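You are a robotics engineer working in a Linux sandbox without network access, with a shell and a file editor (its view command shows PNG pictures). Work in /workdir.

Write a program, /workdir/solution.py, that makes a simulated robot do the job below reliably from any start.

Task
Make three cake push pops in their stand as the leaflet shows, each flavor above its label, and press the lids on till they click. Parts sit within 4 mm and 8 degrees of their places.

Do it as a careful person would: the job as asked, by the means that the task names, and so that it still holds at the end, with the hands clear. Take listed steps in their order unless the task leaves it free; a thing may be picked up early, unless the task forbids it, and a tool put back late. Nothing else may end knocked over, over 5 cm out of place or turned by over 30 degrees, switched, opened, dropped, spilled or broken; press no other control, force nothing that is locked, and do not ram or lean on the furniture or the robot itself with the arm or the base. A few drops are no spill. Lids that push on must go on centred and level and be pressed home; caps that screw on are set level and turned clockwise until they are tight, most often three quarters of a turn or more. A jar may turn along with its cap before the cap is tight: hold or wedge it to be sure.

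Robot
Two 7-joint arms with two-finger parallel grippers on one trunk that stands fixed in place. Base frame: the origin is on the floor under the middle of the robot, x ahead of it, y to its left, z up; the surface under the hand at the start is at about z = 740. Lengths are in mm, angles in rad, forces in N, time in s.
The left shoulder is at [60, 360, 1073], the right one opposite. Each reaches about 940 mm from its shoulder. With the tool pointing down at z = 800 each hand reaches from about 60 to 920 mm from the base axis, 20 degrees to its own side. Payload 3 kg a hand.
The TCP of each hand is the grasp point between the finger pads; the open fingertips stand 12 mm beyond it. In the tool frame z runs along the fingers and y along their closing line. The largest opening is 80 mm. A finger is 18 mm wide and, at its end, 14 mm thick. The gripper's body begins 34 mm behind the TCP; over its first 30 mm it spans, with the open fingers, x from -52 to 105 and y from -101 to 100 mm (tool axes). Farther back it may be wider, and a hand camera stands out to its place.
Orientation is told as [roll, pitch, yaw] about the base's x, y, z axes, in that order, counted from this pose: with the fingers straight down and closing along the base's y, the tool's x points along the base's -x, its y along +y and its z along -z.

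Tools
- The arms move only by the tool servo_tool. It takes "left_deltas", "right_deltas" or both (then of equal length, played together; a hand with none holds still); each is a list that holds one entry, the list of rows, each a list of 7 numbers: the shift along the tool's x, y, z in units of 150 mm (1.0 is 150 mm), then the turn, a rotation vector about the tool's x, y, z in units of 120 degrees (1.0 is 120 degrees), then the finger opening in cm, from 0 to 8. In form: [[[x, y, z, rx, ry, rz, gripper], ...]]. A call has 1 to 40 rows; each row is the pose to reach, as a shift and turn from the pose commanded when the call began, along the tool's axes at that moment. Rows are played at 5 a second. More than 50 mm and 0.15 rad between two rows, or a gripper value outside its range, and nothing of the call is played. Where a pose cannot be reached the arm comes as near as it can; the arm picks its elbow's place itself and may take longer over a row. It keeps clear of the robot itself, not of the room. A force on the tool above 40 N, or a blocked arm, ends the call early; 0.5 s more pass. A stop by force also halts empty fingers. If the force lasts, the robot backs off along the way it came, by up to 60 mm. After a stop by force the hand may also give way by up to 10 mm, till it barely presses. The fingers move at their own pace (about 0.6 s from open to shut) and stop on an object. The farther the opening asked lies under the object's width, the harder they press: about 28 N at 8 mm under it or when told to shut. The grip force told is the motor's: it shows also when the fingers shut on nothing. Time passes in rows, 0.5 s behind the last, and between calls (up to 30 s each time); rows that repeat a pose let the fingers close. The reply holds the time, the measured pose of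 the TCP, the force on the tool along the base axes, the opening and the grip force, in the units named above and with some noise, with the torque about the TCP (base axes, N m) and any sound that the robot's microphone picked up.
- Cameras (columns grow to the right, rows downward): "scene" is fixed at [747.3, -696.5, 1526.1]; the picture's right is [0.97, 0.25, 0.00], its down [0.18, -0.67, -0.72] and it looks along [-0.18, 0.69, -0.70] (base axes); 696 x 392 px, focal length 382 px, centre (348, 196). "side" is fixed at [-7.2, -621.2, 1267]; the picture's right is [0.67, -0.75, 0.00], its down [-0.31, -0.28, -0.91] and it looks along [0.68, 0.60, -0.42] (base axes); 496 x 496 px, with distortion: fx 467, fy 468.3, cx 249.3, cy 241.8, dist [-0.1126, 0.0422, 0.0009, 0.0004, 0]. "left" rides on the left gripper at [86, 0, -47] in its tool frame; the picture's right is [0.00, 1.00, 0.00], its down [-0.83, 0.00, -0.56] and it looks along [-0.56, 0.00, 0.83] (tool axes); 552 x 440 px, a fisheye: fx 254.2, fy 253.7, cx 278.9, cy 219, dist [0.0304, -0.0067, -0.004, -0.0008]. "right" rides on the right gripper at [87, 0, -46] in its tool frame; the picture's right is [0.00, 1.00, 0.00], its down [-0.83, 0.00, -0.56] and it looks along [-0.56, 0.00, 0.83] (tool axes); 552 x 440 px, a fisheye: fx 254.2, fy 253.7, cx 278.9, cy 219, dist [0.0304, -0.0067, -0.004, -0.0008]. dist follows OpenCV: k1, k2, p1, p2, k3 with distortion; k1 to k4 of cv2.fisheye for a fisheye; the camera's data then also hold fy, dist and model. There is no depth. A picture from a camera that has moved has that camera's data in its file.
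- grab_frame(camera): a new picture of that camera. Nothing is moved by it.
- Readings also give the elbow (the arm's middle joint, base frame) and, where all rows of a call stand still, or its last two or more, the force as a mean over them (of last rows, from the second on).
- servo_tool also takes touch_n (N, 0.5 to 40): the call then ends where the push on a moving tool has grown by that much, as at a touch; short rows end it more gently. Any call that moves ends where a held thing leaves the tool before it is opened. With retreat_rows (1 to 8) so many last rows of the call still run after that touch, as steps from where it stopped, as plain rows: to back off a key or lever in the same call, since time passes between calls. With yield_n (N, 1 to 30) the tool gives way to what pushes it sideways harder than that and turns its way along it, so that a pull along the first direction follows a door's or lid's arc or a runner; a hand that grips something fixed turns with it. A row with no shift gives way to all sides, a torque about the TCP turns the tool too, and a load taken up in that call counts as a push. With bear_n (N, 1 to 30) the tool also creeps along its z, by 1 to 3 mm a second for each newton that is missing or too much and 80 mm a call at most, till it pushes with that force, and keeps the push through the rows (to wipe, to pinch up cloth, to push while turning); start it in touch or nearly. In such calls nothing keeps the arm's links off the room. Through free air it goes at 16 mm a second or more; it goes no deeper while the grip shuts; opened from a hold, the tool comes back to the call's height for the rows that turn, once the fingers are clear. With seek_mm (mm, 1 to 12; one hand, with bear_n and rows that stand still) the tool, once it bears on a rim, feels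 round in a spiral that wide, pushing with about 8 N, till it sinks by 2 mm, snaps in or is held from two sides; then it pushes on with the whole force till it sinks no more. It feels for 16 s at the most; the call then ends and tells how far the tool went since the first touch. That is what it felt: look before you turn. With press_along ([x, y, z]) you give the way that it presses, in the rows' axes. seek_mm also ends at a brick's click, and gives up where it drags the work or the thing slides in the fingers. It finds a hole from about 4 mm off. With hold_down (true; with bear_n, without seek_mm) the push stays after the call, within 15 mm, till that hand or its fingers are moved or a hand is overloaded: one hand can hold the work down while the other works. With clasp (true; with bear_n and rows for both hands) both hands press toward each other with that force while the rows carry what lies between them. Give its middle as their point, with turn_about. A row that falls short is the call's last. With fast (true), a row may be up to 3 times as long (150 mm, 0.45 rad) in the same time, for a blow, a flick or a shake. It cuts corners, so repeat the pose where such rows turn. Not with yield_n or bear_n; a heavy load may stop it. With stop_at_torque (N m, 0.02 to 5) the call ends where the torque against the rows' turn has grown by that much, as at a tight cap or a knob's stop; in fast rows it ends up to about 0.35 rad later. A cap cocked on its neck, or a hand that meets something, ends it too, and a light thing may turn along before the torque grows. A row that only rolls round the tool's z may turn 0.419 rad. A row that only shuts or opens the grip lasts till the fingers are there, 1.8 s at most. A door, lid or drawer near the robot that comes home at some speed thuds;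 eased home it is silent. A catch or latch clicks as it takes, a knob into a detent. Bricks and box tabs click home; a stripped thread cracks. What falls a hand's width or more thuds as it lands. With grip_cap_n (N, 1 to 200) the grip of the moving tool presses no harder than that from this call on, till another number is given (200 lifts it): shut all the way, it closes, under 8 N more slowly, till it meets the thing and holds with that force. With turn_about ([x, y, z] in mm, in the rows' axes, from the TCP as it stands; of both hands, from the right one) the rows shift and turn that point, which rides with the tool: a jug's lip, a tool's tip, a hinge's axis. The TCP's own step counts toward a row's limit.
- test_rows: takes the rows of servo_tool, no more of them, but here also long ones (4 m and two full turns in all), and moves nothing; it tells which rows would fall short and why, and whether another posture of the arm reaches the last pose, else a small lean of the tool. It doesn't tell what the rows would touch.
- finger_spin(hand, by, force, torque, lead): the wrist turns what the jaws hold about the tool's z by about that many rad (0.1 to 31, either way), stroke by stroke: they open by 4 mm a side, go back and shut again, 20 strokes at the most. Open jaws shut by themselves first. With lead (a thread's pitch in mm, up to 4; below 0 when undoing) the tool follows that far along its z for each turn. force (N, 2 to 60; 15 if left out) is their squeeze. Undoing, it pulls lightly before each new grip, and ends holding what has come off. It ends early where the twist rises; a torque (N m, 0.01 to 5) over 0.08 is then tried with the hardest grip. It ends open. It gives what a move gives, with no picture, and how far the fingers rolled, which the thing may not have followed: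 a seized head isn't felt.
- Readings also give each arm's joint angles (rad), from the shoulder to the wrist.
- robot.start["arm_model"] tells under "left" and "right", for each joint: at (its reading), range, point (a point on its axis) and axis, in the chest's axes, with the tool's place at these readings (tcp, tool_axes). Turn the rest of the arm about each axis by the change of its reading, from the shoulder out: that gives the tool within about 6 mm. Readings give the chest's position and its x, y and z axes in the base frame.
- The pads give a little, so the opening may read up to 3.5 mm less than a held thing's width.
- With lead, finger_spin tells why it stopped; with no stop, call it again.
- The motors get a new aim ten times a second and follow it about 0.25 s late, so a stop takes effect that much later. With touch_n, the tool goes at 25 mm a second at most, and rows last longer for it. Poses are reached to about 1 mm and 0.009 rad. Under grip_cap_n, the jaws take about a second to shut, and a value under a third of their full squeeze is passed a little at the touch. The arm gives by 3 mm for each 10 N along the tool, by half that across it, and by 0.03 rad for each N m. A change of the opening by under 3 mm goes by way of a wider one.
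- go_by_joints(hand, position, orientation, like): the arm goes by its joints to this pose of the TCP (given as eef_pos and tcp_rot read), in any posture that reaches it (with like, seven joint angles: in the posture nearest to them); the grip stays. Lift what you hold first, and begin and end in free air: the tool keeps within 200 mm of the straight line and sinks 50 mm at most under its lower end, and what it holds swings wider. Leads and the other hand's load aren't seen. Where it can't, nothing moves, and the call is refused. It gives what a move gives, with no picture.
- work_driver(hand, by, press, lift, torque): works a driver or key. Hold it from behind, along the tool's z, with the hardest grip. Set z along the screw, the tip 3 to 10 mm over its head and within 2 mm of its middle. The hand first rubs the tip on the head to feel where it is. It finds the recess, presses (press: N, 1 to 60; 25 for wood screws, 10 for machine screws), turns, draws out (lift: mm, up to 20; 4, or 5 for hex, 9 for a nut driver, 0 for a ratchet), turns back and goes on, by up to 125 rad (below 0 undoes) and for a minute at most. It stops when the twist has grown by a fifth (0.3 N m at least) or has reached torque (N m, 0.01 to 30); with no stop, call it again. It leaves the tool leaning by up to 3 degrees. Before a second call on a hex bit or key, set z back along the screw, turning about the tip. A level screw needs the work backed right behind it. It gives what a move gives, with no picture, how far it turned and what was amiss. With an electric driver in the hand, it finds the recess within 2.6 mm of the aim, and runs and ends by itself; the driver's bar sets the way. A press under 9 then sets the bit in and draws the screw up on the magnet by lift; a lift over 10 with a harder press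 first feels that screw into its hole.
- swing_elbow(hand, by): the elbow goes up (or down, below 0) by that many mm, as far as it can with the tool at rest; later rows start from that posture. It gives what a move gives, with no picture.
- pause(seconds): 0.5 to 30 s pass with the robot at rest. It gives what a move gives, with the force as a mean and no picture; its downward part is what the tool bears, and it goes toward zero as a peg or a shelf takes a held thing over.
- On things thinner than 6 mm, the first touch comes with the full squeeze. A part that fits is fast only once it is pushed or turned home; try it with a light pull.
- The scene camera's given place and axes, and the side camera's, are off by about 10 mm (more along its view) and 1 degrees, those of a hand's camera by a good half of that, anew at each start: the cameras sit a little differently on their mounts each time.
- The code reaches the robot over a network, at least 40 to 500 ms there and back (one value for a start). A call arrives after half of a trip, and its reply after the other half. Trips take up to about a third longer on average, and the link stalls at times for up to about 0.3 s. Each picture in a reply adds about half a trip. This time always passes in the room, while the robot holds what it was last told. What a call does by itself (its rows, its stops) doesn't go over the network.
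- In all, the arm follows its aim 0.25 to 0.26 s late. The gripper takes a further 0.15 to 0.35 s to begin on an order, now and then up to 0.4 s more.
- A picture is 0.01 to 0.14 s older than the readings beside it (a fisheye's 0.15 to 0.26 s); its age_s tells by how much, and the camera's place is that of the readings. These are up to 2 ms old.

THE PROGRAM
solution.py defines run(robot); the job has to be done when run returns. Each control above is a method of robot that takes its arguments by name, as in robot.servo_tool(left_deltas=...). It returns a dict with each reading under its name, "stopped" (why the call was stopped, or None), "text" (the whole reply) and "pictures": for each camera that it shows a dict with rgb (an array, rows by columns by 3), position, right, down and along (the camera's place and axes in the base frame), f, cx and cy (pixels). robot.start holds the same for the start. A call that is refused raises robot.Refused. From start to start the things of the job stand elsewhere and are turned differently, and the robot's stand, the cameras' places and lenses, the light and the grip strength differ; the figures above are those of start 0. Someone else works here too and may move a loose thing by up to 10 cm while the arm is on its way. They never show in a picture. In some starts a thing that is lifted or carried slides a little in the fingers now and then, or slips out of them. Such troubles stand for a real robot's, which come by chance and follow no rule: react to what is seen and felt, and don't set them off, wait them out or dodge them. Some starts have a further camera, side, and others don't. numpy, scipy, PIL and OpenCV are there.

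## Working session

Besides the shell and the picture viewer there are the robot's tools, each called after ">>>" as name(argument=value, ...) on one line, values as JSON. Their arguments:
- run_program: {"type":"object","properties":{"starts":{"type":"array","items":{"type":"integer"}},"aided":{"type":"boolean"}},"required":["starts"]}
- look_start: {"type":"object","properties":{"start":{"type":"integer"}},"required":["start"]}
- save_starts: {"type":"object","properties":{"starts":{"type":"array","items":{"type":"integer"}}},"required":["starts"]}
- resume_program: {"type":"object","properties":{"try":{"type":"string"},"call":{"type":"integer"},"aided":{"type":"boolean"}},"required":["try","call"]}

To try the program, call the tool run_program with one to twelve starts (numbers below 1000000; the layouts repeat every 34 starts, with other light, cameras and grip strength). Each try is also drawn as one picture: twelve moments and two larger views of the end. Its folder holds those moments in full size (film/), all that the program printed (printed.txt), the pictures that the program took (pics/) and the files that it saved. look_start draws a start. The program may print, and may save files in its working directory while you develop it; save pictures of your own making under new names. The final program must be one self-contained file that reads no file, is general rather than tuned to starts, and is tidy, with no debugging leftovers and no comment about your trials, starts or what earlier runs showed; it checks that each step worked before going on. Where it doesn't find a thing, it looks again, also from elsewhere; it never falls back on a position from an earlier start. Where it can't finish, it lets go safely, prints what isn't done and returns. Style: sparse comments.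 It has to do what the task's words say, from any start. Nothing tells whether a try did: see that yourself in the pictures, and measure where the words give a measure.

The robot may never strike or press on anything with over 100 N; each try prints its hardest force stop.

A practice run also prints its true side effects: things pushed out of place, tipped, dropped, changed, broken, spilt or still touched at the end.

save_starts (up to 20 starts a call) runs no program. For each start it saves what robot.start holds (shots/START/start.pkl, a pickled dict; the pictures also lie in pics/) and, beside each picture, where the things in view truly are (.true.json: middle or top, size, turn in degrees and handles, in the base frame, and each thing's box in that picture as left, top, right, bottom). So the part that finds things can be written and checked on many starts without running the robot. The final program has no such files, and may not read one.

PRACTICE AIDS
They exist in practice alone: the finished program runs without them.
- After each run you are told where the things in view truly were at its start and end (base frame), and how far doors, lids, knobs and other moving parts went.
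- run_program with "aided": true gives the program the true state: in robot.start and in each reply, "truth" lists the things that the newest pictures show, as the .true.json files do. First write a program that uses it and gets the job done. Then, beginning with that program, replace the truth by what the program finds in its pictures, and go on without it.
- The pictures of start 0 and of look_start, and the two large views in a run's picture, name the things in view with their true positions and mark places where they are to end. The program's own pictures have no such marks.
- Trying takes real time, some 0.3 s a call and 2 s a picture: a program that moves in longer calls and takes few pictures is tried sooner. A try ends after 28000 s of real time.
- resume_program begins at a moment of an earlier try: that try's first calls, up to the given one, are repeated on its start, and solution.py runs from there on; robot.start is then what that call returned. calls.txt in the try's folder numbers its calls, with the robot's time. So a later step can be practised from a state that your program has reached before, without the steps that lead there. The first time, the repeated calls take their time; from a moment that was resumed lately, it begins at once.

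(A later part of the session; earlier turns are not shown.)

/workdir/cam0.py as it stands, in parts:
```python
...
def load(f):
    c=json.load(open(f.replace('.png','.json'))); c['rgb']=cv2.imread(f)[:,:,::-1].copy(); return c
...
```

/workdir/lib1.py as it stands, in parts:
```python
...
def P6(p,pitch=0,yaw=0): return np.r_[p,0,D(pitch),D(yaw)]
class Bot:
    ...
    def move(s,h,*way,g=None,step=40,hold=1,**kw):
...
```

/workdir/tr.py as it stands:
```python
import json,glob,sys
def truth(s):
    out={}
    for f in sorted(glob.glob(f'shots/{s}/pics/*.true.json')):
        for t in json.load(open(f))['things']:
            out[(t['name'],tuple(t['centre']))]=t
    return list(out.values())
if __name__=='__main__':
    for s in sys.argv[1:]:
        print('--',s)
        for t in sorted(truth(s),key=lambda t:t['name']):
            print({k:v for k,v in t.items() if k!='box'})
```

View /workdir/v/a.png

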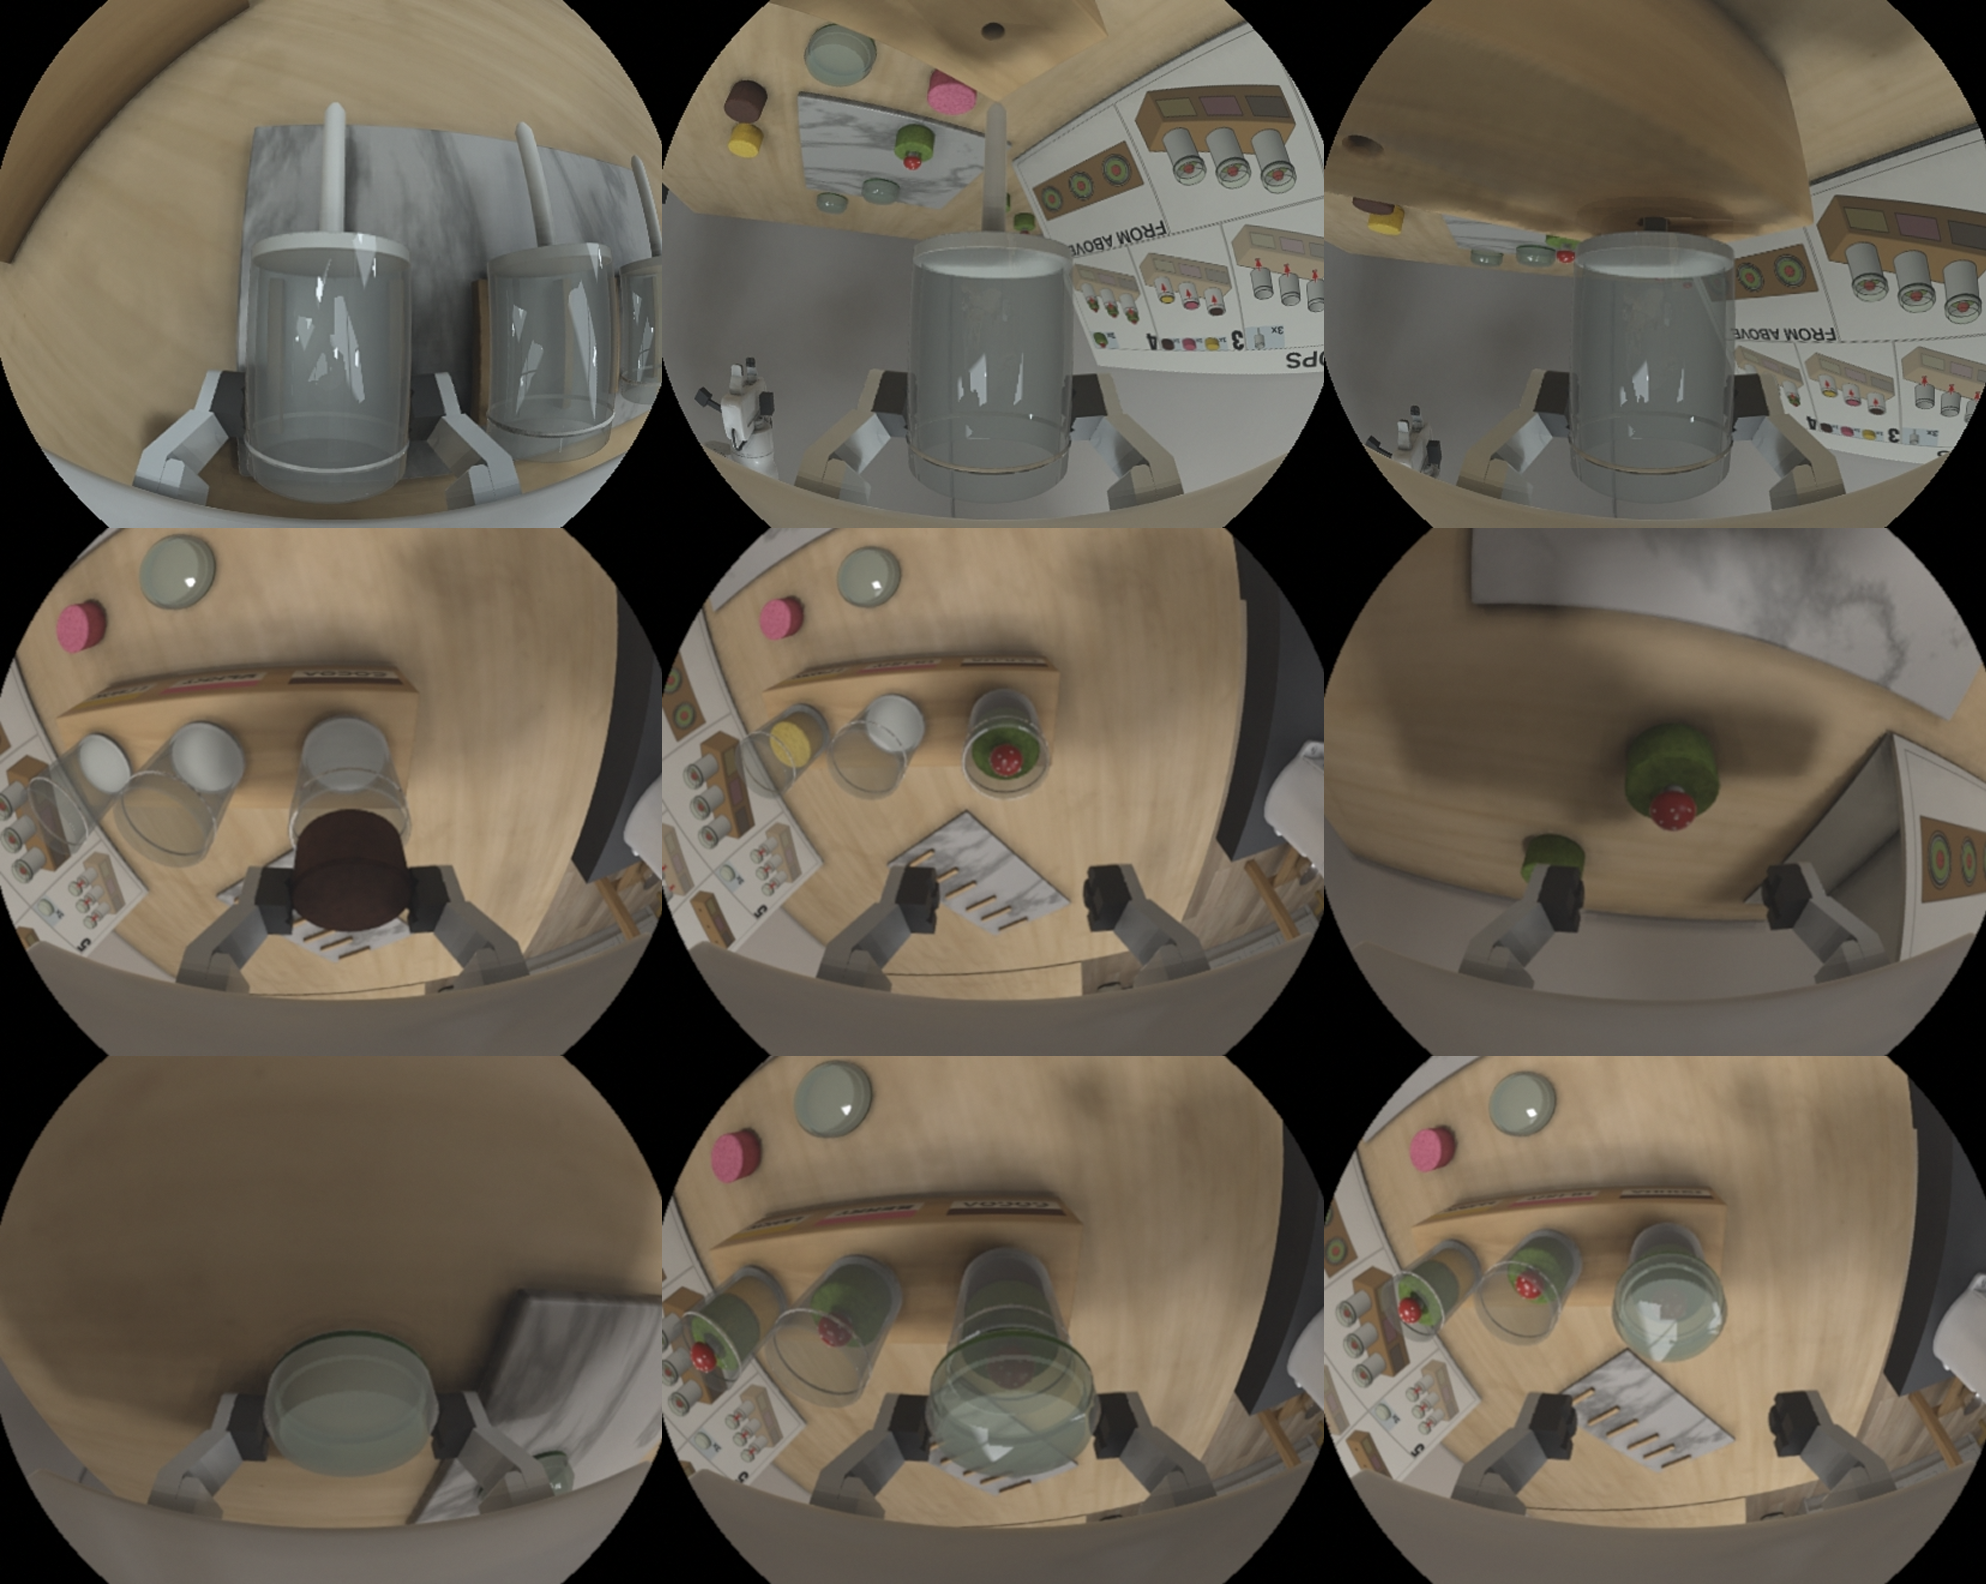

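```bash
mkdir -p /workdir/src && cd /workdir && cat > src/a_geo.py <<'EOF'
"""Makes three cake push pops: tubes into the stand, then flavor rounds, moss rounds and lids.

Lengths are in mm. A hand's pose is [x, y, z, pitch, yaw]; the closing line always stays level.
"""
import cv2
import numpy as np
from scipy import ndimage, optimize
from scipy.spatial.transform import Rotation

HANDS = ('left', 'right')
SIDE = {'left': 1, 'right': -1}
FLAVORS = ('cocoa', 'berry', 'lemon')
UP = np.array([0., 0., 1.])
DEG = np.pi / 180

TABLE, BOARD, DECK, MOUTH = 740., 748., 810., 878.
STAND_HALF, HOLE_PITCH = (125., 40.), 85.
LEAFLET_HALF, LEAFLET_TOP, LEAFLET_DEPTH, LEAFLET_LEAN = 210., 1005., 200., 27 * DEG

# Each part as cylinders (radius, from, to) along its axis, and the height of its middle when seated.
ROUND = ((20.5, -12.5, 12.5),)
SHAPE = {'tube': ((25, -4, 64), (4, -64, -4)), 'lid': ((29, -12, 12),),
         'moss': ROUND + ((10, 12.5, 30.5),), **dict.fromkeys(FLAVORS, ROUND)}
SEAT = {'tube': 814., 'lid': 882., 'moss': 851., **dict.fromkeys(FLAVORS, 826.)}
# Grasp point along the axis, finger opening for the approach, squeeze.
GRASP = {'tube': (47, 61, 15), 'lid': (10.5, 71, 14), **dict.fromkeys(FLAVORS + ('moss',), (13.5, 56, 6))}


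def unit(v):
    v = np.asarray(v, float)
    return v / (np.linalg.norm(v, axis=-1, keepdims=True) + 1e-12)


def wrap(angle):
    return (angle + np.pi) % (2 * np.pi) - np.pi


def heading(angle):
    return np.stack([np.cos(angle), np.sin(angle), np.zeros_like(angle)], -1)


def grid(*axes):
    return np.stack(np.meshgrid(*axes, indexing='ij'), -1).reshape(-1, len(axes)).astype(float)


def tool_axes(pose):
    """Rotation matrices whose columns are the tool's x, y and z."""
    pitch, ahead = pose[..., 3:4], heading(pose[..., 4])
    return np.stack([UP * np.sin(pitch) - ahead * np.cos(pitch), np.cross(UP, ahead),
                     -UP * np.cos(pitch) - ahead * np.sin(pitch)], -1)


def shifted(pose, shift):
    return pose + np.r_[shift, 0, 0]


class Part:
    """A part with its middle and its axis, which points to a tube's mouth or to a top side."""

    def __init__(self, kind, centre, axis=UP):
        self.kind, self.centre, self.axis = kind, np.array(centre, float), unit(axis)

    def at(self, along):
        return self.centre + along * self.axis

    def distance(self, points):
        """Distance from the points to the part and to the space under it."""
        best = np.inf
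        for radius, low, high in SHAPE[self.kind]:
            d = points - self.at((low + high) / 2)
            d[..., 2] = np.maximum(d[..., 2], 0)
            along = d @ self.axis
            across = np.sqrt(np.maximum((d * d).sum(-1) - along ** 2, 0))
            best = np.minimum(best, corner(across - radius, abs(along) - (high - low) / 2))
        return best


def corner(*gaps):
    """Signed distance to a box-like body, from the gaps to its faces."""
    return np.sqrt(sum(np.maximum(g, 0) ** 2 for g in gaps)) + np.minimum(np.maximum.reduce(gaps), 0)


class Fixture:
    """The stand or the leaflet: a point on the table and the direction of the long side."""

    def __init__(self, x, y, angle):
        self.origin, self.angle = np.array([x, y, 0.]), angle
        self.along, self.front = heading(angle), heading(angle - np.pi / 2)

    def point(self, along, front, z):
        return self.origin + np.multiply.outer(along, self.along) + np.multiply.outer(front, self.front) \
            + np.multiply.outer(z, UP)

    def local(self, points):
        d = points - self.origin
        return d @ self.along, d @ self.front, d[..., 2]


class World:
    """What is known to be where."""

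    def __init__(self):
        self.stand = self.leaflet = None
        self.labels = FLAVORS
        self.loose = []
        self.filled = [[], [], []]
        self.bare = np.zeros((0, 3))

    def hole(self, slot, z=DECK):
        return self.stand.point((slot - 1) * HOLE_PITCH, 0, z)

    def seated(self):
        return [Part(kind, self.hole(slot, SEAT[kind])) for slot in range(3) for kind in self.filled[slot]]

    def stand_distance(self, points):
        u, v, z = self.stand.local(points)
        return corner(abs(u) - STAND_HALF[0], abs(v) - STAND_HALF[1], z - DECK)

    def leaflet_distance(self, points):
        u, v, z = self.leaflet.local(points)
        face = v * np.cos(LEAFLET_LEAN) + (z - TABLE) * np.sin(LEAFLET_LEAN)
        return np.minimum(corner(abs(u) - LEAFLET_HALF, face, z - LEAFLET_TOP) - 6, v + LEAFLET_DEPTH)

    def distance(self, points, skip=()):
        best = np.minimum(self.stand_distance(points), self.leaflet_distance(points))
        low, high = points.reshape(-1, 3).min(0), points.reshape(-1, 3).max(0)
        for part in self.loose + [p for p in self.seated() if p.kind in ('tube', 'lid')]:
            near = np.all((part.centre > low - 100) & (part.centre < high + 100))
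            if near and not any(np.linalg.norm(part.centre - s.centre) < 1 for s in skip):
                best = np.minimum(best, part.distance(points))
        return best


# ---------------------------------------------------------------- reach and clearance

SHOULDER = {hand: np.array([60., 360. * SIDE[hand], 1073.]) for hand in HANDS}
UPPER_ARM, FOREARM, FOREARM_BEND, WRIST_OFFSET, WRIST_TO_TCP = 326.6, 392.8, 12.1 * DEG, 88., 207.
PALM = np.vstack([grid(np.linspace(-32, 32, 5), np.linspace(-101, 101, 15), [-34]),
                  grid([-32, 32], np.linspace(-101, 101, 11), [-55, -80, -100]),
                  grid([-52, -42], [-24, 0, 24], [-34, -50, -66]),
                  grid([55, 80, 93, 105], [-16, 0, 16], [-34, -50, -66])])
FINGER = np.array([[x * w, y, z] for x in (-1, 0, 1)
                   for w, y, z in ((9, 0, 12), (9, 14, 12), (9, 15, 0), (10, 20, -12), (11, 25, -23))])


def bearing(hand, pose):
    d = pose[..., :3] - SHOULDER[hand]
    return np.arctan2(d[..., 1], d[..., 0])


def unwound(hand, pose):
    """The same pose with its yaw in the turn that the last joint can reach."""
    pose = np.array(pose, float)
    middle = bearing(hand, pose) - SIDE[hand] * np.pi / 4
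    pose[..., 4] = middle + wrap(pose[..., 4] - middle)
    return pose


def posture(hand, poses):
    """Elbow-up arm for the poses: joint angles, slack to the limits (under 0: out of reach), wrist, forearm."""
    x, _, z = np.moveaxis(tool_axes(poses), -1, 0)
    root = poses[..., :3] - WRIST_TO_TCP * z - SHOULDER[hand]
    fore = unit(unit(root * [1, 1, 0]) - .2 * z)
    for _ in range(8):
        side = unit(fore - z * (fore * z).sum(-1, keepdims=True))
        wrist = root - WRIST_OFFSET * side
        reach = np.linalg.norm(wrist, axis=-1)
        span = np.clip(reach, 100, UPPER_ARM + FOREARM - .1)
        rise = np.arcsin(wrist[..., 2] / reach)
        upper = rise + np.arccos((UPPER_ARM ** 2 + span ** 2 - FOREARM ** 2) / (2 * UPPER_ARM * span))
        lower = rise - np.arccos((FOREARM ** 2 + span ** 2 - UPPER_ARM ** 2) / (2 * FOREARM * span)) - FOREARM_BEND
        out = unit(wrist * [1, 1, 0])
        last, fore = fore, out * np.cos(lower)[..., None] + UP * np.sin(lower)[..., None]
    hinge, normal = np.cross(side, z), np.cross(UP, out)
    roll = np.arctan2((np.cross(normal, hinge) * fore).sum(-1), (normal * hinge).sum(-1))
    bend = np.arccos(np.clip((fore * z).sum(-1), -1, 1))
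    twist = np.arctan2((np.cross(side, x) * z).sum(-1), -(side * x).sum(-1))
    twist = wrap(SIDE[hand] * twist + np.pi / 4) - np.pi / 4
    slack = np.minimum.reduce([(UPPER_ARM + FOREARM - 8 - reach) / 80, (reach - 270) / 80, bend - .2, 2.6 - bend,
                               2.2 - abs(roll), 2.78 - abs(twist + np.pi / 4),
                               1 - 50 * np.linalg.norm(fore - last, axis=-1)])
    upper = upper + 14.6 * DEG
    joints = np.stack([-SIDE[hand] * np.arctan2(out[..., 1], out[..., 0]), np.pi / 2 - upper, 0 * roll,
                       upper - lower, SIDE[hand] * roll, bend, twist], -1)
    return joints, slack, wrist + SHOULDER[hand], fore


def hand_points(poses, opening):
    finger = FINGER + [0, opening / 2, 0]
    points = np.vstack([finger, finger * [1, -1, 1], PALM])
    return poses[:, None, :3] + points @ tool_axes(poses).transpose(0, 2, 1)


def strain(world, hand, poses, opening, part=None, floor=BOARD - 2, wanted=14):
    """Cost of each pose for tight joints and little room; infinite where it can't be taken."""
    _, slack, wrist, fore = posture(hand, poses)
    cost = np.full(len(poses), np.inf)
    ok = slack > 0
    if not ok.any():
        return cost
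    poses, slack, wrist, fore = poses[ok], slack[ok], wrist[ok], fore[ok]
    points = hand_points(poses, opening)
    room = world.distance(points, [part] if part else ()).min(1)
    if part:
        room = np.minimum(room, 5 * part.distance(points[:, 2 * len(FINGER):]).min(1))
    z = tool_axes(poses)[..., 2]
    balls = np.stack([poses[:, :3] - d * z for d in (130, 190, 240)] + [wrist - d * fore for d in (0, 100, 200)], 1)
    links = np.minimum(world.distance(balls), balls[..., 2] - BOARD) - [55, 60, 55, 80, 75, 65]
    room = np.minimum(room, links.min(1))
    lowest = points[..., 2].min(1)
    price = 6 * np.clip(1 - room / wanted, 0, None) ** 2 + 12 * np.clip(.6 - slack, 0, None) ** 2 \
        + .15 * np.clip(BOARD + 1 - lowest, 0, None)
    cost[ok] = np.where((room > 1.5) & (lowest > floor), price, np.inf)
    return cost
EOF
cat > t_ik.py <<'EOF'
import pickle,sys
exec(open('src/a_geo.py').read())
for s in (0,3,7):
    st=pickle.load(open(f'shots/{s}/start.pkl','rb'))
    for h in HANDS:
        pose=np.r_[st[h+'_eef_pos'],st[h+'_tcp_rot'][1:]]
        j,sl,w,f=posture(h,pose[None]); print(h,pose,j.round(2),st[h+'_joint angles'],sl.round(2))
# forward check with the arm model
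def fk(m,q):
    R=np.eye(3); t=np.zeros(3)
    for p,a,q0,qq in zip(m['point'],m['axis'],m['at'],q):
        Rj=Rotation.from_rotvec(unit(a)*(qq-q0)).as_matrix(); p=np.array(p)
        t=t+R@(p-Rj@p); R=R@Rj
    return R@np.array(m['tcp'])+t+[0,0,1073],R@np.array(m['tool_axes']).T
rng=np.random.default_rng(0)
for h in HANDS:
    for k in range(8):
        pose=np.r_[rng.uniform(400,750),SIDE[h]*rng.uniform(0,500),rng.uniform(770,1000),rng.uniform(-.8,.8),rng.uniform(-3,3)]
        j,sl,w,f=posture(h,pose[None]); p,R=fk(st['arm_model'][h],j[0])
        print(h,pose.round(1),j[0].round(2),sl.round(2),(p-pose[:3]).round(1),np.degrees(Rotation.from_matrix(R.T@tool_axes(pose)).magnitude()).round(1))
EOF
python3 t_ik.py
```

```text
left [ 533.4  302.3 1040.4    0.     0. ] [[ 0.12 -0.17 -0.    2.35 -0.    0.96  0.12]] [0.04, -0.175, 0.079, 2.351, 0.017, 0.965, 0.11] [0.76]
right [ 564.8 -180.8 1070.7    0.     0. ] [[ 0.34 -0.03  0.    2.11 -0.    1.07  0.34]] [0.22, -0.035, 0.12, 2.11, 0.005, 1.065, 0.337] [0.87]
left [ 523.3  239.9 1033.6    0.     0. ] [[ 0.25 -0.16  0.    2.36  0.    0.95  0.25]] [0.148, -0.162, 0.103, 2.356, 0.021, 0.948, 0.239] [0.75]
right [ 604.7 -277.  1080.     0.     0. ] [[ 0.15  0.    0.    2.04 -0.    1.1   0.15]] [0.079, 0.003, 0.072, 2.042, 0.0, 1.098, 0.15] [0.9]
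left [ 483.3  303.2 1102.7    0.     0. ] [[ 0.13 -0.39 -0.    2.39 -0.    1.14  0.13]] [0.054, -0.391, 0.073, 2.396, 0.03, 1.136, 0.108] [0.94]
right [ 672.  -151.4 1093.5    0.     0. ] [[ 0.33  0.29 -0.    1.62  0.    1.23  0.33]] [0.243, 0.29, 0.098, 1.625, -0.03, 1.227, 0.347] [1.]
left [622.9 134.9 779.4  -0.8   1.9] [ 0.53  0.95  0.    1.39  0.49  1.44 -3.64] [-0.08] [ -92.5 -157.5   -0. ] 56.1
left [7.195e+02 3.033e+02 9.378e+02 1.000e-01 2.600e+00] [ 0.08  0.46 -0.    1.81 -0.04  0.82 -3.62] [-0.05] [0.8 7.5 0. ] 4.8
left [ 6.855e+02  1.400e+00  9.672e+02 -7.000e-01  1.400e+00] [0.7  0.95 0.   0.93 0.64 1.66 2.15] [-0.15] [-164.4 -195.7   -0. ] 73.2
left [ 4.615e+02  4.316e+02  8.945e+02 -3.000e-01 -5.000e-01] [-0.11 -0.1  -0.    2.8  -0.81  0.24 -1.35] [0.04] [  7.1 -51.9   0.6] 93.3
left [4.099e+02 6.210e+01 9.242e+02 2.000e-01 7.000e-01] [ 0.65  0.01 -0.    2.47 -0.34  0.74  1.08] [0.54] [30.8 40.1  0.1] 39.3
left [5.343e+02 4.986e+02 9.956e+02 3.000e-01 9.000e-01] [-0.34  0.07 -0.    2.15 -0.17  1.18  0.48] [0.98] [-17.6  50.4   0.1] 19.5
left [6.410e+02 1.945e+02 8.011e+02 4.000e-01 2.000e-01] [ 0.24  0.72 -0.    1.69 -0.15  1.06  0.3 ] [0.86] [10.2 40.9  0. ] 17.6
left [ 5.086e+02  2.429e+02  9.746e+02  7.000e-01 -9.000e-01] [ 0.38  0.24  0.    2.    0.29  1.54 -0.36] [1.] [-4.420e+01 -1.099e+02  1.000e-01] 33.7
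right [ 6.000e+02 -1.609e+02  9.067e+02 -3.000e-01 -7.000e-01] [ 0.38  0.27 -0.    2.21  0.42  0.57  1.38] [0.37] [-10.9  28.1   0.1] 48.4
right [ 7.116e+02 -1.136e+02  9.133e+02 -7.000e-01  2.000e+00] [ 0.21  0.73  0.    1.45 -0.7   1.23 -2.12] [0.95] [  44.1 -207.1    0. ] 79.7
right [ 6.755e+02 -1.197e+02  9.716e+02 -7.000e-01 -1.000e+00] [ 0.53  0.45 -0.    1.78  0.84  1.05  2.  ] [-0.] [-102.   175.8    0. ] 96.4
right [ 4.526e+02 -2.252e+02  9.532e+02 -4.000e-01 -2.700e+00] [ 0.35  0.02 -0.    2.32  0.05  1.23 -3.22] [0.34] [-5.  14.5  0.1] 5.3
right [ 5.416e+02 -9.930e+01  7.909e+02  1.000e-01 -1.200e+00] [ 0.49  0.5   0.    2.21 -0.31  0.44  1.42] [0.24] [ 2.4 -3.9 -0. ] 35.0
right [ 6.352e+02 -9.980e+01  9.867e+02 -2.000e-01 -2.400e+00] [ 0.44  0.45 -0.    1.63  0.07  1.27 -3.44] [0.12] [-10.6  22.6   0. ] 8.3
right [ 6.202e+02 -4.636e+02  8.713e+02  7.000e-01 -0.000e+00] [-0.15  0.77 -0.    1.42  0.1   1.67 -0.12] [0.9] [ 6.2 41.2 -0. ] 11.1
right [ 5.488e+02 -3.101e+02  9.989e+02  7.000e-01 -2.000e-01] [ 0.02  0.34  0.    1.78 -0.17  1.72  0.23] [0.88] [  2.1 -75.6   0. ] 20.0
```

```bash
cd /workdir && sed -i 's/upper - lower, SIDE\[hand\] \* roll, bend/upper - lower, -SIDE[hand] * roll, bend/' src/a_geo.py && python3 t_ik.py | tail -16 | cut -c1-170 | awk -F'[' '{print $4,$5}'
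```

```text
-0.08]   0.  -0.1 -0. ] 0.0
-0.05]   0.2 -0.   0. ] 0.0
-0.15]  -0. -0. -0.] 0.0
0.04]   1.5 -1.   0.6] 0.4
0.54]   0.2 -0.2  0.1] 0.0
0.98]  0.2 0.  0.1] 0.0
0.86]   0.1 -0.1  0. ] 0.0
1.]   0.1 -0.1  0.1] 0.0
0.37]  0.2 0.1 0.1] 0.0
0.95]  0.2 0.  0. ] 0.0
-0.]  0.2 0.1 0. ] 0.0
0.34]  0.2 0.1 0.1] 0.0
0.24]   0.2  0.1 -0. ] 0.0
0.12]  0.2 0.1 0. ] 0.0
0.9]   0.2 -0.  -0. ] 0.0
0.88]  0.2 0.  0. ] 0.0
```

```bash
cd /workdir && python3 - <<'EOF'
s=open('src/a_geo.py').read()
i=s.index('def strain(')
s=s[:i]+'''def strain(world, hand, poses, opening, part=None, floor=BOARD - 2, wanted=14, skip=()):
    """Cost of each pose for tight joints and little room; BLOCKED or more where it can't be taken."""
    _, slack, wrist, fore = posture(hand, poses)
    cost = np.full(len(poses), 9 * BLOCKED)
    ok = slack > -.6
    if not ok.any():
        return cost
    poses, slack, wrist, fore = poses[ok], slack[ok], wrist[ok], fore[ok]
    points = hand_points(poses, opening)
    room = world.distance(points, [*skip, part] if part else skip).min(1)
    if part:
        room = np.minimum(room, 5 * part.distance(points[:, 2 * len(FINGER):]).min(1))
    z = tool_axes(poses)[..., 2]
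    balls = np.stack([poses[:, :3] - d * z for d in (130, 190, 240)] + [wrist - d * fore for d in (0, 100, 200)], 1)
    links = np.minimum(world.distance(balls), balls[..., 2] - BOARD) - [55, 60, 55, 80, 75, 65]
    room = np.minimum(room, links.min(1))
    lowest = points[..., 2].min(1)
    cost[ok] = 6 * np.clip(1 - room / wanted, 0, 3) ** 2 + 12 * np.clip(.6 - slack, 0, None) ** 2 \\
        + .15 * np.clip(BOARD + 1 - lowest, 0, None) + BLOCKED * ((slack < 0) + 3 * ((room < 1.5) | (lowest < floor)))
    return cost


# ---------------------------------------------------------------- choice of grasps and ways

YAWS = np.arange(0, 360, 7.5) * DEG
PITCHES = np.arange(-52.5, 53, 7.5) * DEG
# Per kind: height of the middle when it is let go, steepest lean of the hand then.
RELEASE = {'tube': (823, 62 * DEG), 'lid': (882, 16 * DEG), **dict.fromkeys(FLAVORS + ('moss',), (879.5, 31 * DEG))}


def slant(part, poses):
    """Angle from the tool's back to the part's axis, about the closing line."""
    angle = wrap(np.arctan2(heading(poses[..., 4]) @ part.axis, part.axis[2]) - poses[..., 3])
    return wrap(2 * angle) / 2 if part.kind in FLAVORS else angle


def grasp_poses(part, pitch, yaw):
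    poses = np.column_stack([np.tile(part.centre, (len(yaw), 1)), pitch, yaw])
    facing = 1 if part.kind == 'tube' else np.clip(-1.5 * tool_axes(poses)[..., 2] @ part.axis, -1, 1)[:, None]
    poses[:, :3] += GRASP[part.kind][0] * facing * part.axis
    return poses


def grasps(world, hand, part):
    lying = abs(part.axis[2]) < .7
    pitch, yaw = grid(PITCHES, np.arctan2(part.axis[1], part.axis[0]) + (np.array([0, np.pi]) if lying else YAWS)).T
    poses = grasp_poses(part, pitch, yaw)
    askew = abs(tool_axes(poses)[..., 1] @ part.axis)
    cost = strain(world, hand, poses, GRASP[part.kind][1], part, TABLE + 2) + 60 * askew ** 2
    return poses, cost + (0 if part.kind == 'tube' else 2 * pitch ** 2)


def seat_poses(world, hand, kind, slot, angle):
    """Poses that let go of a part, held at this slant, in its place."""
    height, steepest = RELEASE[kind]
    tcp = world.hole(slot, height + GRASP[kind][0])
    poses = np.column_stack([np.tile(tcp, (len(YAWS), 1)), np.full(len(YAWS), -angle), world.stand.angle + YAWS])
    if abs(angle) > steepest:
        return poses, np.full(len(poses), 9 * BLOCKED)
    own = Part('tube', world.hole(slot, SEAT['tube']))
    cost = strain(world, hand, poses, 2 * SHAPE[kind][0][0] + 9, skip=[own])
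    if kind == 'tube':
        return poses, cost + 8 * (angle - 45 * DEG) ** 2
    return poses, cost + (25 if kind == 'lid' else 8) * angle ** 2


def direct_grasp(world, part, slot):
    """The cheapest grasp from which the part can be seated: cost, hand, pose."""
    best = (np.inf, None, None)
    for hand in HANDS:
        poses, cost = grasps(world, hand, part)
        angles = np.round(slant(part, poses) / (5 * DEG)) * 5 * DEG
        for angle in np.unique(angles[cost < BLOCKED]):
            i = np.argmin(np.where(angles == angle, cost, np.inf))
            if cost[i] < best[0]:
                total = cost[i] + seat_poses(world, hand, part.kind, slot, angle)[1].min()
                best = min(best, (total, hand, poses[i]), key=lambda b: b[0])
    return best


def resting_lean(kind, angle):
    """How a part held at this slant can be laid on the table: upright or on its side."""
    return np.where((kind == 'tube') | (abs(angle) > 62 * DEG), np.sign(angle) * np.pi / 2, 0)


def relay_grasp(world, part):
    """The cheapest grasp from which the part can be laid down elsewhere: cost, hand, pose."""
    options = []
    for hand in HANDS:
        poses, cost = grasps(world, hand, part)
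        angle = slant(part, poses)
        lean = resting_lean(part.kind, angle)
        cost = cost + (lean - angle) ** 2 + BLOCKED * (abs(lean - angle) > 56 * DEG)
        if part.kind != 'tube':
            cost += 10 * abs(lean)
        options.append((cost.min(), hand, poses[cost.argmin()]))
    return min(options, key=lambda o: o[0])


def resting_place(world, hand, kind, angle, slot):
    """A free spot where a part held at this slant can be laid down and taken up better: the part there, the pose."""
    lean = float(resting_lean(kind, angle))
    radius, low, high = SHAPE[kind][0]
    spots = world.bare + UP * (radius if lean else (high - low) / 2)
    room = world.distance(spots)
    placer = min(HANDS, key=lambda h: seat_poses(world, h, kind, slot, 45 * DEG * (kind == 'tube'))[1].min()
                 + 2 * (h != hand))
    far = {h: np.linalg.norm((spots - SHOULDER[h])[:, :2], axis=1) for h in HANDS}
    rank = abs(far[placer] - 460) + 2 * np.clip(far[hand] - 660, 0, None) + 4 * np.clip(110 - room, 0, None) \\
        + .15 * np.linalg.norm(spots - world.hole(slot), axis=1) + np.where(room < 58, np.inf, 0)
    best = (np.inf, None, None)
    for _ in range(6):
        if not np.isfinite(rank).any():
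            break
        spot = spots[rank.argmin()]
        rank[np.linalg.norm(spots - spot, axis=1) < 55] = np.inf
        options = []
        for yaw in YAWS[::3]:
            axis = np.sin(lean) * heading(yaw) + np.cos(lean) * UP
            part = Part(kind, spot - axis * (low + high) / 2, axis)
            pose = grasp_poses(part, [lean - angle], [yaw])
            cost = strain(world, hand, pose, GRASP[kind][1], floor=TABLE + 2)[0]
            if cost < BLOCKED and world.distance(np.array([part.at(SHAPE[kind][-1][1])]))[0] > 25:
                options.append((cost, part, pose[0]))
        for cost, part, pose in sorted(options, key=lambda o: o[0])[:16 if lean else 1]:
            if cost < best[0]:
                cost += min(direct_grasp(world, part, slot)[0], BLOCKED + relay_grasp(world, part)[0])
                best = min(best, (cost, part, pose), key=lambda b: b[0])
        if best[0] < 3:
            break
    return best[1:]


def way_over(world, hand, start, goal, opening, load=None):
    """Waypoints from over the start to over the goal; load holds points of a carried part in the tool's axes."""
    best = (np.inf, None)
    for z in (max(start[2], goal[2]), 920, 960, 1000, 1040, 1090):
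        if z < max(start[2], goal[2]):
            continue
        a, b = np.r_[start[:2], z, start[3:]], np.r_[goal[:2], z, goal[3:]]
        middle = (a + b) / 2
        drawn = [np.r_[SHOULDER[hand][:2] + 500 * unit((p[:3] - SHOULDER[hand])[:2]), z, p[3:] * [0, 1]]
                 for p in (a, middle, b)]
        for way in ([a, b], [a, drawn[1], b], [a, drawn[0], drawn[2], b]):
            poses = np.vstack([np.linspace(p, q, 12) for p, q in zip(way, way[1:])])
            cost = strain(world, hand, poses, opening, floor=800, wanted=40).max()
            if load is not None:
                points = poses[:, None, :3] + load @ tool_axes(poses).transpose(0, 2, 1)
                room = min(world.distance(points).min(), points[..., 2].min() - 790)
                cost += 6 * max(1 - room / 30, 0) ** 2 + 3 * BLOCKED * (room < 3)
            cost += .004 * z + .6 * len(way)
            best = min(best, (cost, way), key=lambda b: b[0])
    return best[1]
'''
s=s.replace("def bearing(hand","BLOCKED = 50.\n\n\ndef bearing(hand").replace("(11, 25, -23))])\n\n\nBLOCKED","(11, 25, -23))])\nBLOCKED")
open('src/a_geo.py','w').write(s)
EOF
cat > devworld.py <<'EOF'
def part_from_truth(t):
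    n=t['name']; kind='tube' if n=='push pop tube' else 'lid' if 'lid' in n else n.split()[0] if 'round' in n else None
    if not kind: return None
    c=np.array(t['centre'],float); a=UP
    if kind=='tube' and t['tilt']>45: a=heading(np.array((t['yaw']+90)*DEG))
    if kind=='moss': c=c-9*a
    return Part(kind,c,a)
def world_from_truth(T,w=None):
    w=w or World(); boards=[]; w.loose=[]
    for t in T:
        p=part_from_truth(t)
        if p: w.loose.append(p)
        elif t['name']=='push pop stand': w.stand=Fixture(*t['centre'][:2],t['yaw']*DEG)
        elif 'board' in t['name']: boards.append((Fixture(*t['centre'][:2],t['yaw']*DEG),t['size']))
    P=grid(np.arange(390,760,15),np.arange(-450,600,15),[TABLE]); ok=np.ones(len(P),bool)
    for f,sz in boards:
        u,v,_=f.local(P); ok&=corner(abs(u)-sz[0]/2,abs(v)-sz[1]/2)>42
    w.bare=P[ok]
    return w
EOF
grep -h -i -c leaflet shots/0/pics/*.true.json; python3 - <<'EOF'
import sys; sys.path.insert(0,'/workdir')
import os; os.chdir('/workdir')
from tr import truth
names=set()
for s in range(34):
    T=truth(s); names|={t['name'] for t in T}
    print(s,len(T),[(t['centre'],t['yaw']) for t in T if 'leaf' in t['name'] or 'card' in t['name']],end=' | ')
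print(names)
EOF
```

```text
0
0
0
0
0 15 [] | 1 16 [([929.0, 53.0, 873.0], -90.0)] | 2 16 [([927.0, 50.0, 873.0], -90.0)] | 3 15 [] | 4 14 [] | 5 15 [] | 6 15 [] | 7 15 [] | 8 16 [([924.0, -57.0, 873.0], -89.0)] | 9 15 [] | 10 14 [] | 11 16 [([915.0, 15.0, 873.0], -91.0)] | 12 15 [] | 13 15 [] | 14 15 [] | 15 15 [] | 16 15 [] | 17 15 [] | 18 16 [([924.0, 204.0, 873.0], -90.0)] | 19 15 [] | 20 15 [] | 21 15 [] | 22 15 [] | 23 15 [] | 24 15 [] | 25 15 [] | 26 14 [] | 27 15 [] | 28 15 [] | 29 15 [] | 30 16 [([906.0, 159.0, 873.0], -97.0)] | 31 16 [([912.0, 179.0, 873.0], -92.0)] | 32 16 [([977.0, 0.0, 873.0], -90.0)] | 33 16 [([927.0, 150.0, 873.0], -90.0)] | {'push pop leaflet', 'moss sponge round', 'marble sponge board', 'marble tube board', 'berry sponge round', 'push pop tube', 'lemon sponge round', 'cocoa sponge round', 'push pop lid', 'push pop stand'}
```

```bash
cd /workdir && cat >> devworld.py <<'EOF'
def leaflet_from_truth(t):
    a=t['yaw']*DEG; f=Fixture(*t['centre'][:2],a); o=f.point(0,96,0); return Fixture(o[0],o[1],a)
def merged_truth(log):
    out={}
    for e in log:
        for t in e['truth']: out[(t['name'],tuple(t['centre']))]=t
    return list(out.values())
EOF
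cat > t_plan.py <<'EOF'
import pickle,sys,time,os
exec(open('src/a_geo.py').read()); exec(open('devworld.py').read())
from tr import truth
for s in map(int,sys.argv[1:]):
    T=truth(s)
    if os.path.exists(f'runs/008_start{s}'): T=merged_truth(pickle.load(open(f'runs/008_start{s}/log.pkl','rb')))
    w=world_from_truth(T); L=[t for t in T if 'leaflet' in t['name']]
    w.leaflet=leaflet_from_truth(L[0]) if L else Fixture(850,w.stand.origin[1],-np.pi/2)
    t0=time.time(); out=[]
    order=sorted(range(3),key=lambda k:-np.linalg.norm(w.hole(k)-SHOULDER['left']))
    for stage in ('tube','fl','moss','lid'):
        for slot in order:
            kind=FLAVORS[slot] if stage=='fl' else stage
            txt=''
            for k in range(3):
                ps=[p for p in w.loose if p.kind==kind]
                if not ps: txt+='?'; break
                (c,h,pose),p=min(((direct_grasp(w,p,slot),p) for p in ps),key=lambda o:o[0][0])
                if c<12 or (k and c<BLOCKED):
                    txt+='%s%.0f/%d'%(h[0],c,round(pose[3]/DEG)); w.loose.remove(p); break
                (c2,h,pose),p=min(((relay_grasp(w,p),p) for p in ps),key=lambda o:o[0][0])
                if c2>=BLOCKED: txt+='FAIL%s'%p.centre; w.loose.remove(p); break
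                w.loose.remove(p); q,pp=resting_place(w,h,kind,float(slant(p,pose)),slot)
                txt+='(%.0f:%s%.0f/%d)'%(min(c,99),h[0],c2,round(pose[3]/DEG))
                if q is None: txt+='NOSPOT'; break
                w.loose.append(q)
            w.filled[slot].append(kind); out.append(txt)
    print(s,'L' if L else '-','%.0fs'%(time.time()-t0),' '.join(out),flush=True)
EOF
export OMP_NUM_THREADS=1; (python3 t_plan.py $(seq 0 16) > v/p1.txt 2>&1 & python3 t_plan.py $(seq 17 33) > v/p2.txt 2>&1; wait); cat v/p1.txt v/p2.txt
```

```text
0 L 7s l1/52 l2/45 l0/38 l0/7 r0/-7 l0/7 r0/7 r1/-15 FAIL[ 945. -268.  752.] r0/7 r0/7 r1/7
1 L 10s (99:l1/0)l0/45 (99:l1/0)l0/45 (99:l0/7)l1/30 l0/0 l0/7 r0/-7 l0/0 r0/7 FAIL[784.  91. 752.] r0/7 r0/0 r5/-15
2 L 8s l9/38 l7/30 FAIL[628. 245. 773.] r0/7 FAIL[788.  33. 752.] l0/7 l0/0 r0/7 l0/-7 r0/0 r0/0 l2/-7
3 L 7s l3/45 l2/45 FAIL[591. 272. 773.] l0/7 l0/7 l0/7 r0/7 r1/-7 FAIL[780.   6. 752.] r0/0 r0/7 r2/-15
4 L 11s (99:l1/0)l0/45 (99:l1/0)l0/38 (99:l0/0)l0/38 l1/-15 r0/-7 l0/7 l1/15 r0/-7 (99:r5/38)l1/15 l0/0 r1/-7 l1/-7
5 L 8s (99:l1/0)l0/45 (99:l1/0)l0/45 (99:l0/0)l0/45 r0/7 l0/-7 r0/7 r0/7 l0/-7 FAIL[ 922. -288.  752.] l0/0 r0/7 r4/-15
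6 L 3s l1/45 l2/45 l0/45 r0/7 r0/7 l0/7 r0/7 l2/22 r4/22 r0/-7 r2/-7 r2/7
7 L 6s l3/45 l3/38 l1/30 r0/7 l1/15 l2/0 l0/0 r0/7 l3/0 r0/7 l0/7 l1/7
8 L 7s l11/30 l4/30 l4/30 r10/-22 l4/22 l0/-7 r0/7 l0/0 l0/7 r0/0 r0/-7 FAIL[ 769. -107.  752.]
9 L 6s l3/38 l3/30 l3/30 r5/-22 l0/7 r1/15 r0/0 l0/7 r0/7 l0/7 r1/7 r5/15
10 L 7s l2/45 l1/52 l0/38 l1/7 l1/-15 r0/7 l0/7 r0/7 r0/7 l0/7 r0/7 FAIL[877. -21. 752.]
11 L 7s l3/38 l3/30 l4/30 l0/0 r0/7 l0/7 r0/7 r0/7 r1/7 r0/0 r1/7 r2/15
12 - 12s l6/30 (99:l1/0)r0/38 (99:l0/7)r0/38 l1/-15 r0/7 l0/7 r0/-7 r0/7 r1/15 r0/7 r0/7 (99:r3/30)l0/7
13 - 7s l3/45 l2/45 (68:l0/7)r1/45 l0/7 l1/15 l0/7 l0/0 l1/7 r2/-22 r0/7 l1/7 r3/15
14 - 4s l2/45 l3/45 l2/30 l1/15 l0/-7 r0/0 l0/7 l0/7 r2/22 l0/7 r0/-7 l1/7
15 - 7s (99:l1/0)l0/45 (99:l1/0)l0/45 (99:l0/7)l0/45 l0/7 l1/15 r2/-15 l0/7 r0/-7 r1/-22 l0/0 r0/-7 (99:r3/-22)l2/7
16 - 6s l3/30 l3/30 l1/30 l0/0 l0/7 l0/7 l1/-7 l1/22 r8/30 l0/0 l1/7 (60:r0/7)l2/7
17 - 6s l3/38 l3/38 l1/30 l0/0 l0/-7 r0/7 r0/7 l0/-7 r1/15 r0/7 r2/-7 r2/-15
18 L 6s l1/52 l3/45 l3/38 l1/-7 l0/7 r0/7 l0/7 l0/-7 FAIL[887. -64. 752.] l0/7 r0/0 r0/7
19 - 11s l4/38 l1/38 FAIL[608. 342. 773.] l0/7 l0/7 r4/30 r0/7 r1/15 l1/15 r0/0 r2/7 (60:r2/-22)l2/7
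20 - 10s l10/30 l8/30 (99:l0/7)l1/30 l1/15 r1/15 l0/0 l0/0 l0/7 FAIL[770. 109. 752.] r0/0 l1/7 l2/7
21 - 7s l2/45 l0/38 FAIL[566. 373. 773.] l0/0 r0/0 r3/-15 l0/7 r0/-7 r1/-15 r0/0 l0/-7 l1/-7
22 - 7s l1/52 l2/45 l0/38 l0/7 l0/0 l0/7 r5/30 r1/-15 l5/22 l0/-7 r2/-15 r3/15
23 - 6s l10/38 l8/38 l4/30 l0/-7 r1/-15 r0/7 r0/7 l1/-15 FAIL[748.  13. 752.] r0/0 l0/7 FAIL[ 946. -370.  752.]
24 - 4s l1/52 l2/45 l1/30 r0/0 r1/15 l0/0 r0/0 r0/0 r0/7 r0/7 r2/7 (99:r8/-22)l1/7
25 - 5s l1/45 l2/45 (99:l0/15)r2/45 l2/0 r1/15 l0/-7 l1/15 r0/0 r2/22 l0/7 r0/0 r2/15
26 - 15s (99:l1/0)r0/45 (99:l1/0)l1/45 (99:l0/7)l0/45 l0/7 r1/-15 r5/30 r0/-7 l0/-7 FAIL[814.  53. 752.] l0/0 r2/-15 (60:r1/0)l2/7
27 - 9s l1/45 l2/45 l0/38 r1/-15 l0/-7 r1/7 l0/7 l0/7 l0/-7 l1/7 r0/7 r0/-7
28 - 9s l3/38 l3/38 l1/30 r2/-22 l5/7 l1/-7 r1/15 l3/15 (64:r4/30)l1/15 l0/0 l0/0 l0/7
29 - 6s l3/30 l3/30 l1/30 l1/22 r1/15 r1/-22 l0/7 l0/7 l0/-7 l0/7 r1/7 r6/15
30 L 5s l3/30 l3/30 l2/30 l0/0 r0/0 r0/0 r0/7 l0/7 r2/-15 r0/7 r2/7 FAIL[ 914. -223.  752.]
31 L 4s l2/45 l2/45 l1/30 l0/7 l0/7 r0/7 l0/7 r0/7 l0/7 r0/-7 r1/7 l1/7
32 L 6s (99:l1/0)r0/45 (99:l0/7)l1/45 (99:l3/-15)l0/45 r1/15 r3/7 r0/7 r0/7 r0/7 r11/-30 r0/7 r1/0 FAIL[819.  53. 752.]
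33 L 6s l1/52 l2/45 l0/38 l1/15 r1/15 r1/0 l0/7 l0/0 r1/-22 l0/7 l1/7 r3/15
```

```bash
cd /workdir && cat > t_dbg.py <<'EOF'
import pickle,sys,time,os
exec(open('src/a_geo.py').read()); exec(open('devworld.py').read())
from tr import truth
for s,x,y in [(0,945,-268),(1,784,91),(2,628,245),(2,788,33),(3,591,272),(3,780,6),(5,922,-288),(8,769,-107),(10,877,-21),(18,887,-64),(30,914,-223),(32,819,53),(23,946,-370),(21,566,373)]:
    T=truth(s)
    if os.path.exists(f'runs/008_start{s}'): T=merged_truth(pickle.load(open(f'runs/008_start{s}/log.pkl','rb')))
    w=world_from_truth(T); L=[t for t in T if 'leaflet' in t['name']]
    w.leaflet=leaflet_from_truth(L[0]) if L else Fixture(850,w.stand.origin[1],-np.pi/2)
    p=min(w.loose,key=lambda p:np.hypot(p.centre[0]-x,p.centre[1]-y))
    c0=relay_grasp(w,p)[0]
    w.filled=[['tube']]*3
    c,h,pose=relay_grasp(w,p); P=pose[None]
    j,sl,wr,fo=posture(h,P); pts=hand_points(P,GRASP[p.kind][1])
    z=tool_axes(P)[...,2]; balls=np.stack([P[:,:3]-d*z for d in (130,190,240)]+[wr-d*fo for d in (0,100,200)],1)
    print(s,p.kind,'stand uv',np.round(w.stand.local(p.centre)[:2]),'leaf uv',np.round(w.leaflet.local(p.centre)[:2]),'empty %.0f full %.0f'%(c0,c),h,np.degrees(pose[3:]).round(),'slack %.2f'%sl[0],'st %.0f lf %.0f all %.0f own %.0f low %.0f'%(w.stand_distance(pts).min(),w.leaflet_distance(pts).min(),w.distance(pts,[p]).min(),p.distance(pts[:,30:]).min(),pts[...,2].min()),'links %.0f'%(w.distance(balls)-[55,60,55,80,75,65]).min())
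EOF
python3 t_dbg.py
```

```text
0 moss stand uv [441. 302.] leaf uv [ 375. -143.] empty 59 full 59 right [ 45. 180.] slack -0.08 st 274 lf 6 all 6 own 16 low 751 links 24
1 moss stand uv [ -33. -137.] leaf uv [-38.  49.] empty 3 full 58 left [ 7. 15.] slack -0.02 st 3 lf 8 all 3 own 17 low 752 links 37
2 tube stand uv [-218.   40.] leaf uv [-195.  203.] empty 160 full 171 left [  7. -16.] slack 0.56 st -7 lf 108 all -12 own 7 low 760 links 62
2 berry stand uv [  -0. -112.] leaf uv [17. 43.] empty 160 full 170 left [ 15. 202.] slack 0.30 st -0 lf -11 all -11 own 30 low 752 links -3
3 tube stand uv [-218.   63.] leaf uv [-204.  241.] empty 160 full 162 left [  7. 174.] slack 0.07 st -1 lf 114 all -3 own 3 low 760 links 72
3 moss stand uv [  63. -102.] leaf uv [62. 52.] empty 160 full 164 right [ 15. 165.] slack 0.22 st -6 lf -4 all -6 own 16 low 752 links -6
5 moss stand uv [ 357. -344.] leaf uv [259. -44.] empty 61 full 61 right [ 53. 232.] slack -0.08 st 281 lf 6 all 6 own 17 low 744 links 56
8 lid stand uv [  85. -112.] leaf uv [47. 60.] empty 6 full 57 right [ 15. 345.] slack -0.08 st 9 lf 10 all 9 own 25 low 749 links 31
10 lid stand uv [-431. -134.] leaf uv [277. -40.] empty 57 full 57 right [ 38. 210.] slack -0.08 st 198 lf 11 all 11 own 16 low 748 links 74
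18 moss stand uv [-221. -392.] leaf uv [268. -59.] empty 59 full 59 right [ 53. 240.] slack -0.11 st 274 lf 12 all 12 own 17 low 744 links 36
30 lid stand uv [346. 335.] leaf uv [ 378. -150.] empty 57 full 57 right [-22.   0.] slack -0.13 st 249 lf 12 all 12 own 22 low 748 links 44
32 lid stand uv [ -68. -117.] leaf uv [-53.  62.] empty 5 full 167 left [ 15. 210.] slack 0.01 st -5 lf 8 all -5 own 25 low 749 links -6
23 lid stand uv [ 320. -288.] leaf uv [320. -96.] empty 59 full 59 right [ 45. 202.] slack -0.12 st 184 lf 11 all 11 own 13 low 748 links 67
21 tube stand uv [-243.   63.] leaf uv [-242.  284.] empty 159 full 159 left [ -7. -22.] slack 0.02 st 1 lf 196 all 1 own 5 low 760 links 86
```

```bash
cd /workdir && sed -i '/^        print(.%.0f.%r/d' lib1.py && cat lib1.py > solution.py && cat >> solution.py <<'EOF'
def run(robot):
    b=Bot(robot)
    b.move('left',P6([520,130,1060],0,0),hold=2)
    b.move('right',P6([520,-120,1060],0,0),P6([520,-90,1070],-40,90),hold=3); robot.grab_frame(camera='right')
    for yaw in (45,90,-45,-90):
        b.move('left',P6([520,130,1060],0,yaw),hold=3); robot.grab_frame(camera='right')
    b.move('left',P6([520,130,1100],50,90),hold=3); robot.grab_frame(camera='right')
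    print(b.pose('left'),b.pose('right'))
EOF
```

```text
(no output)
```

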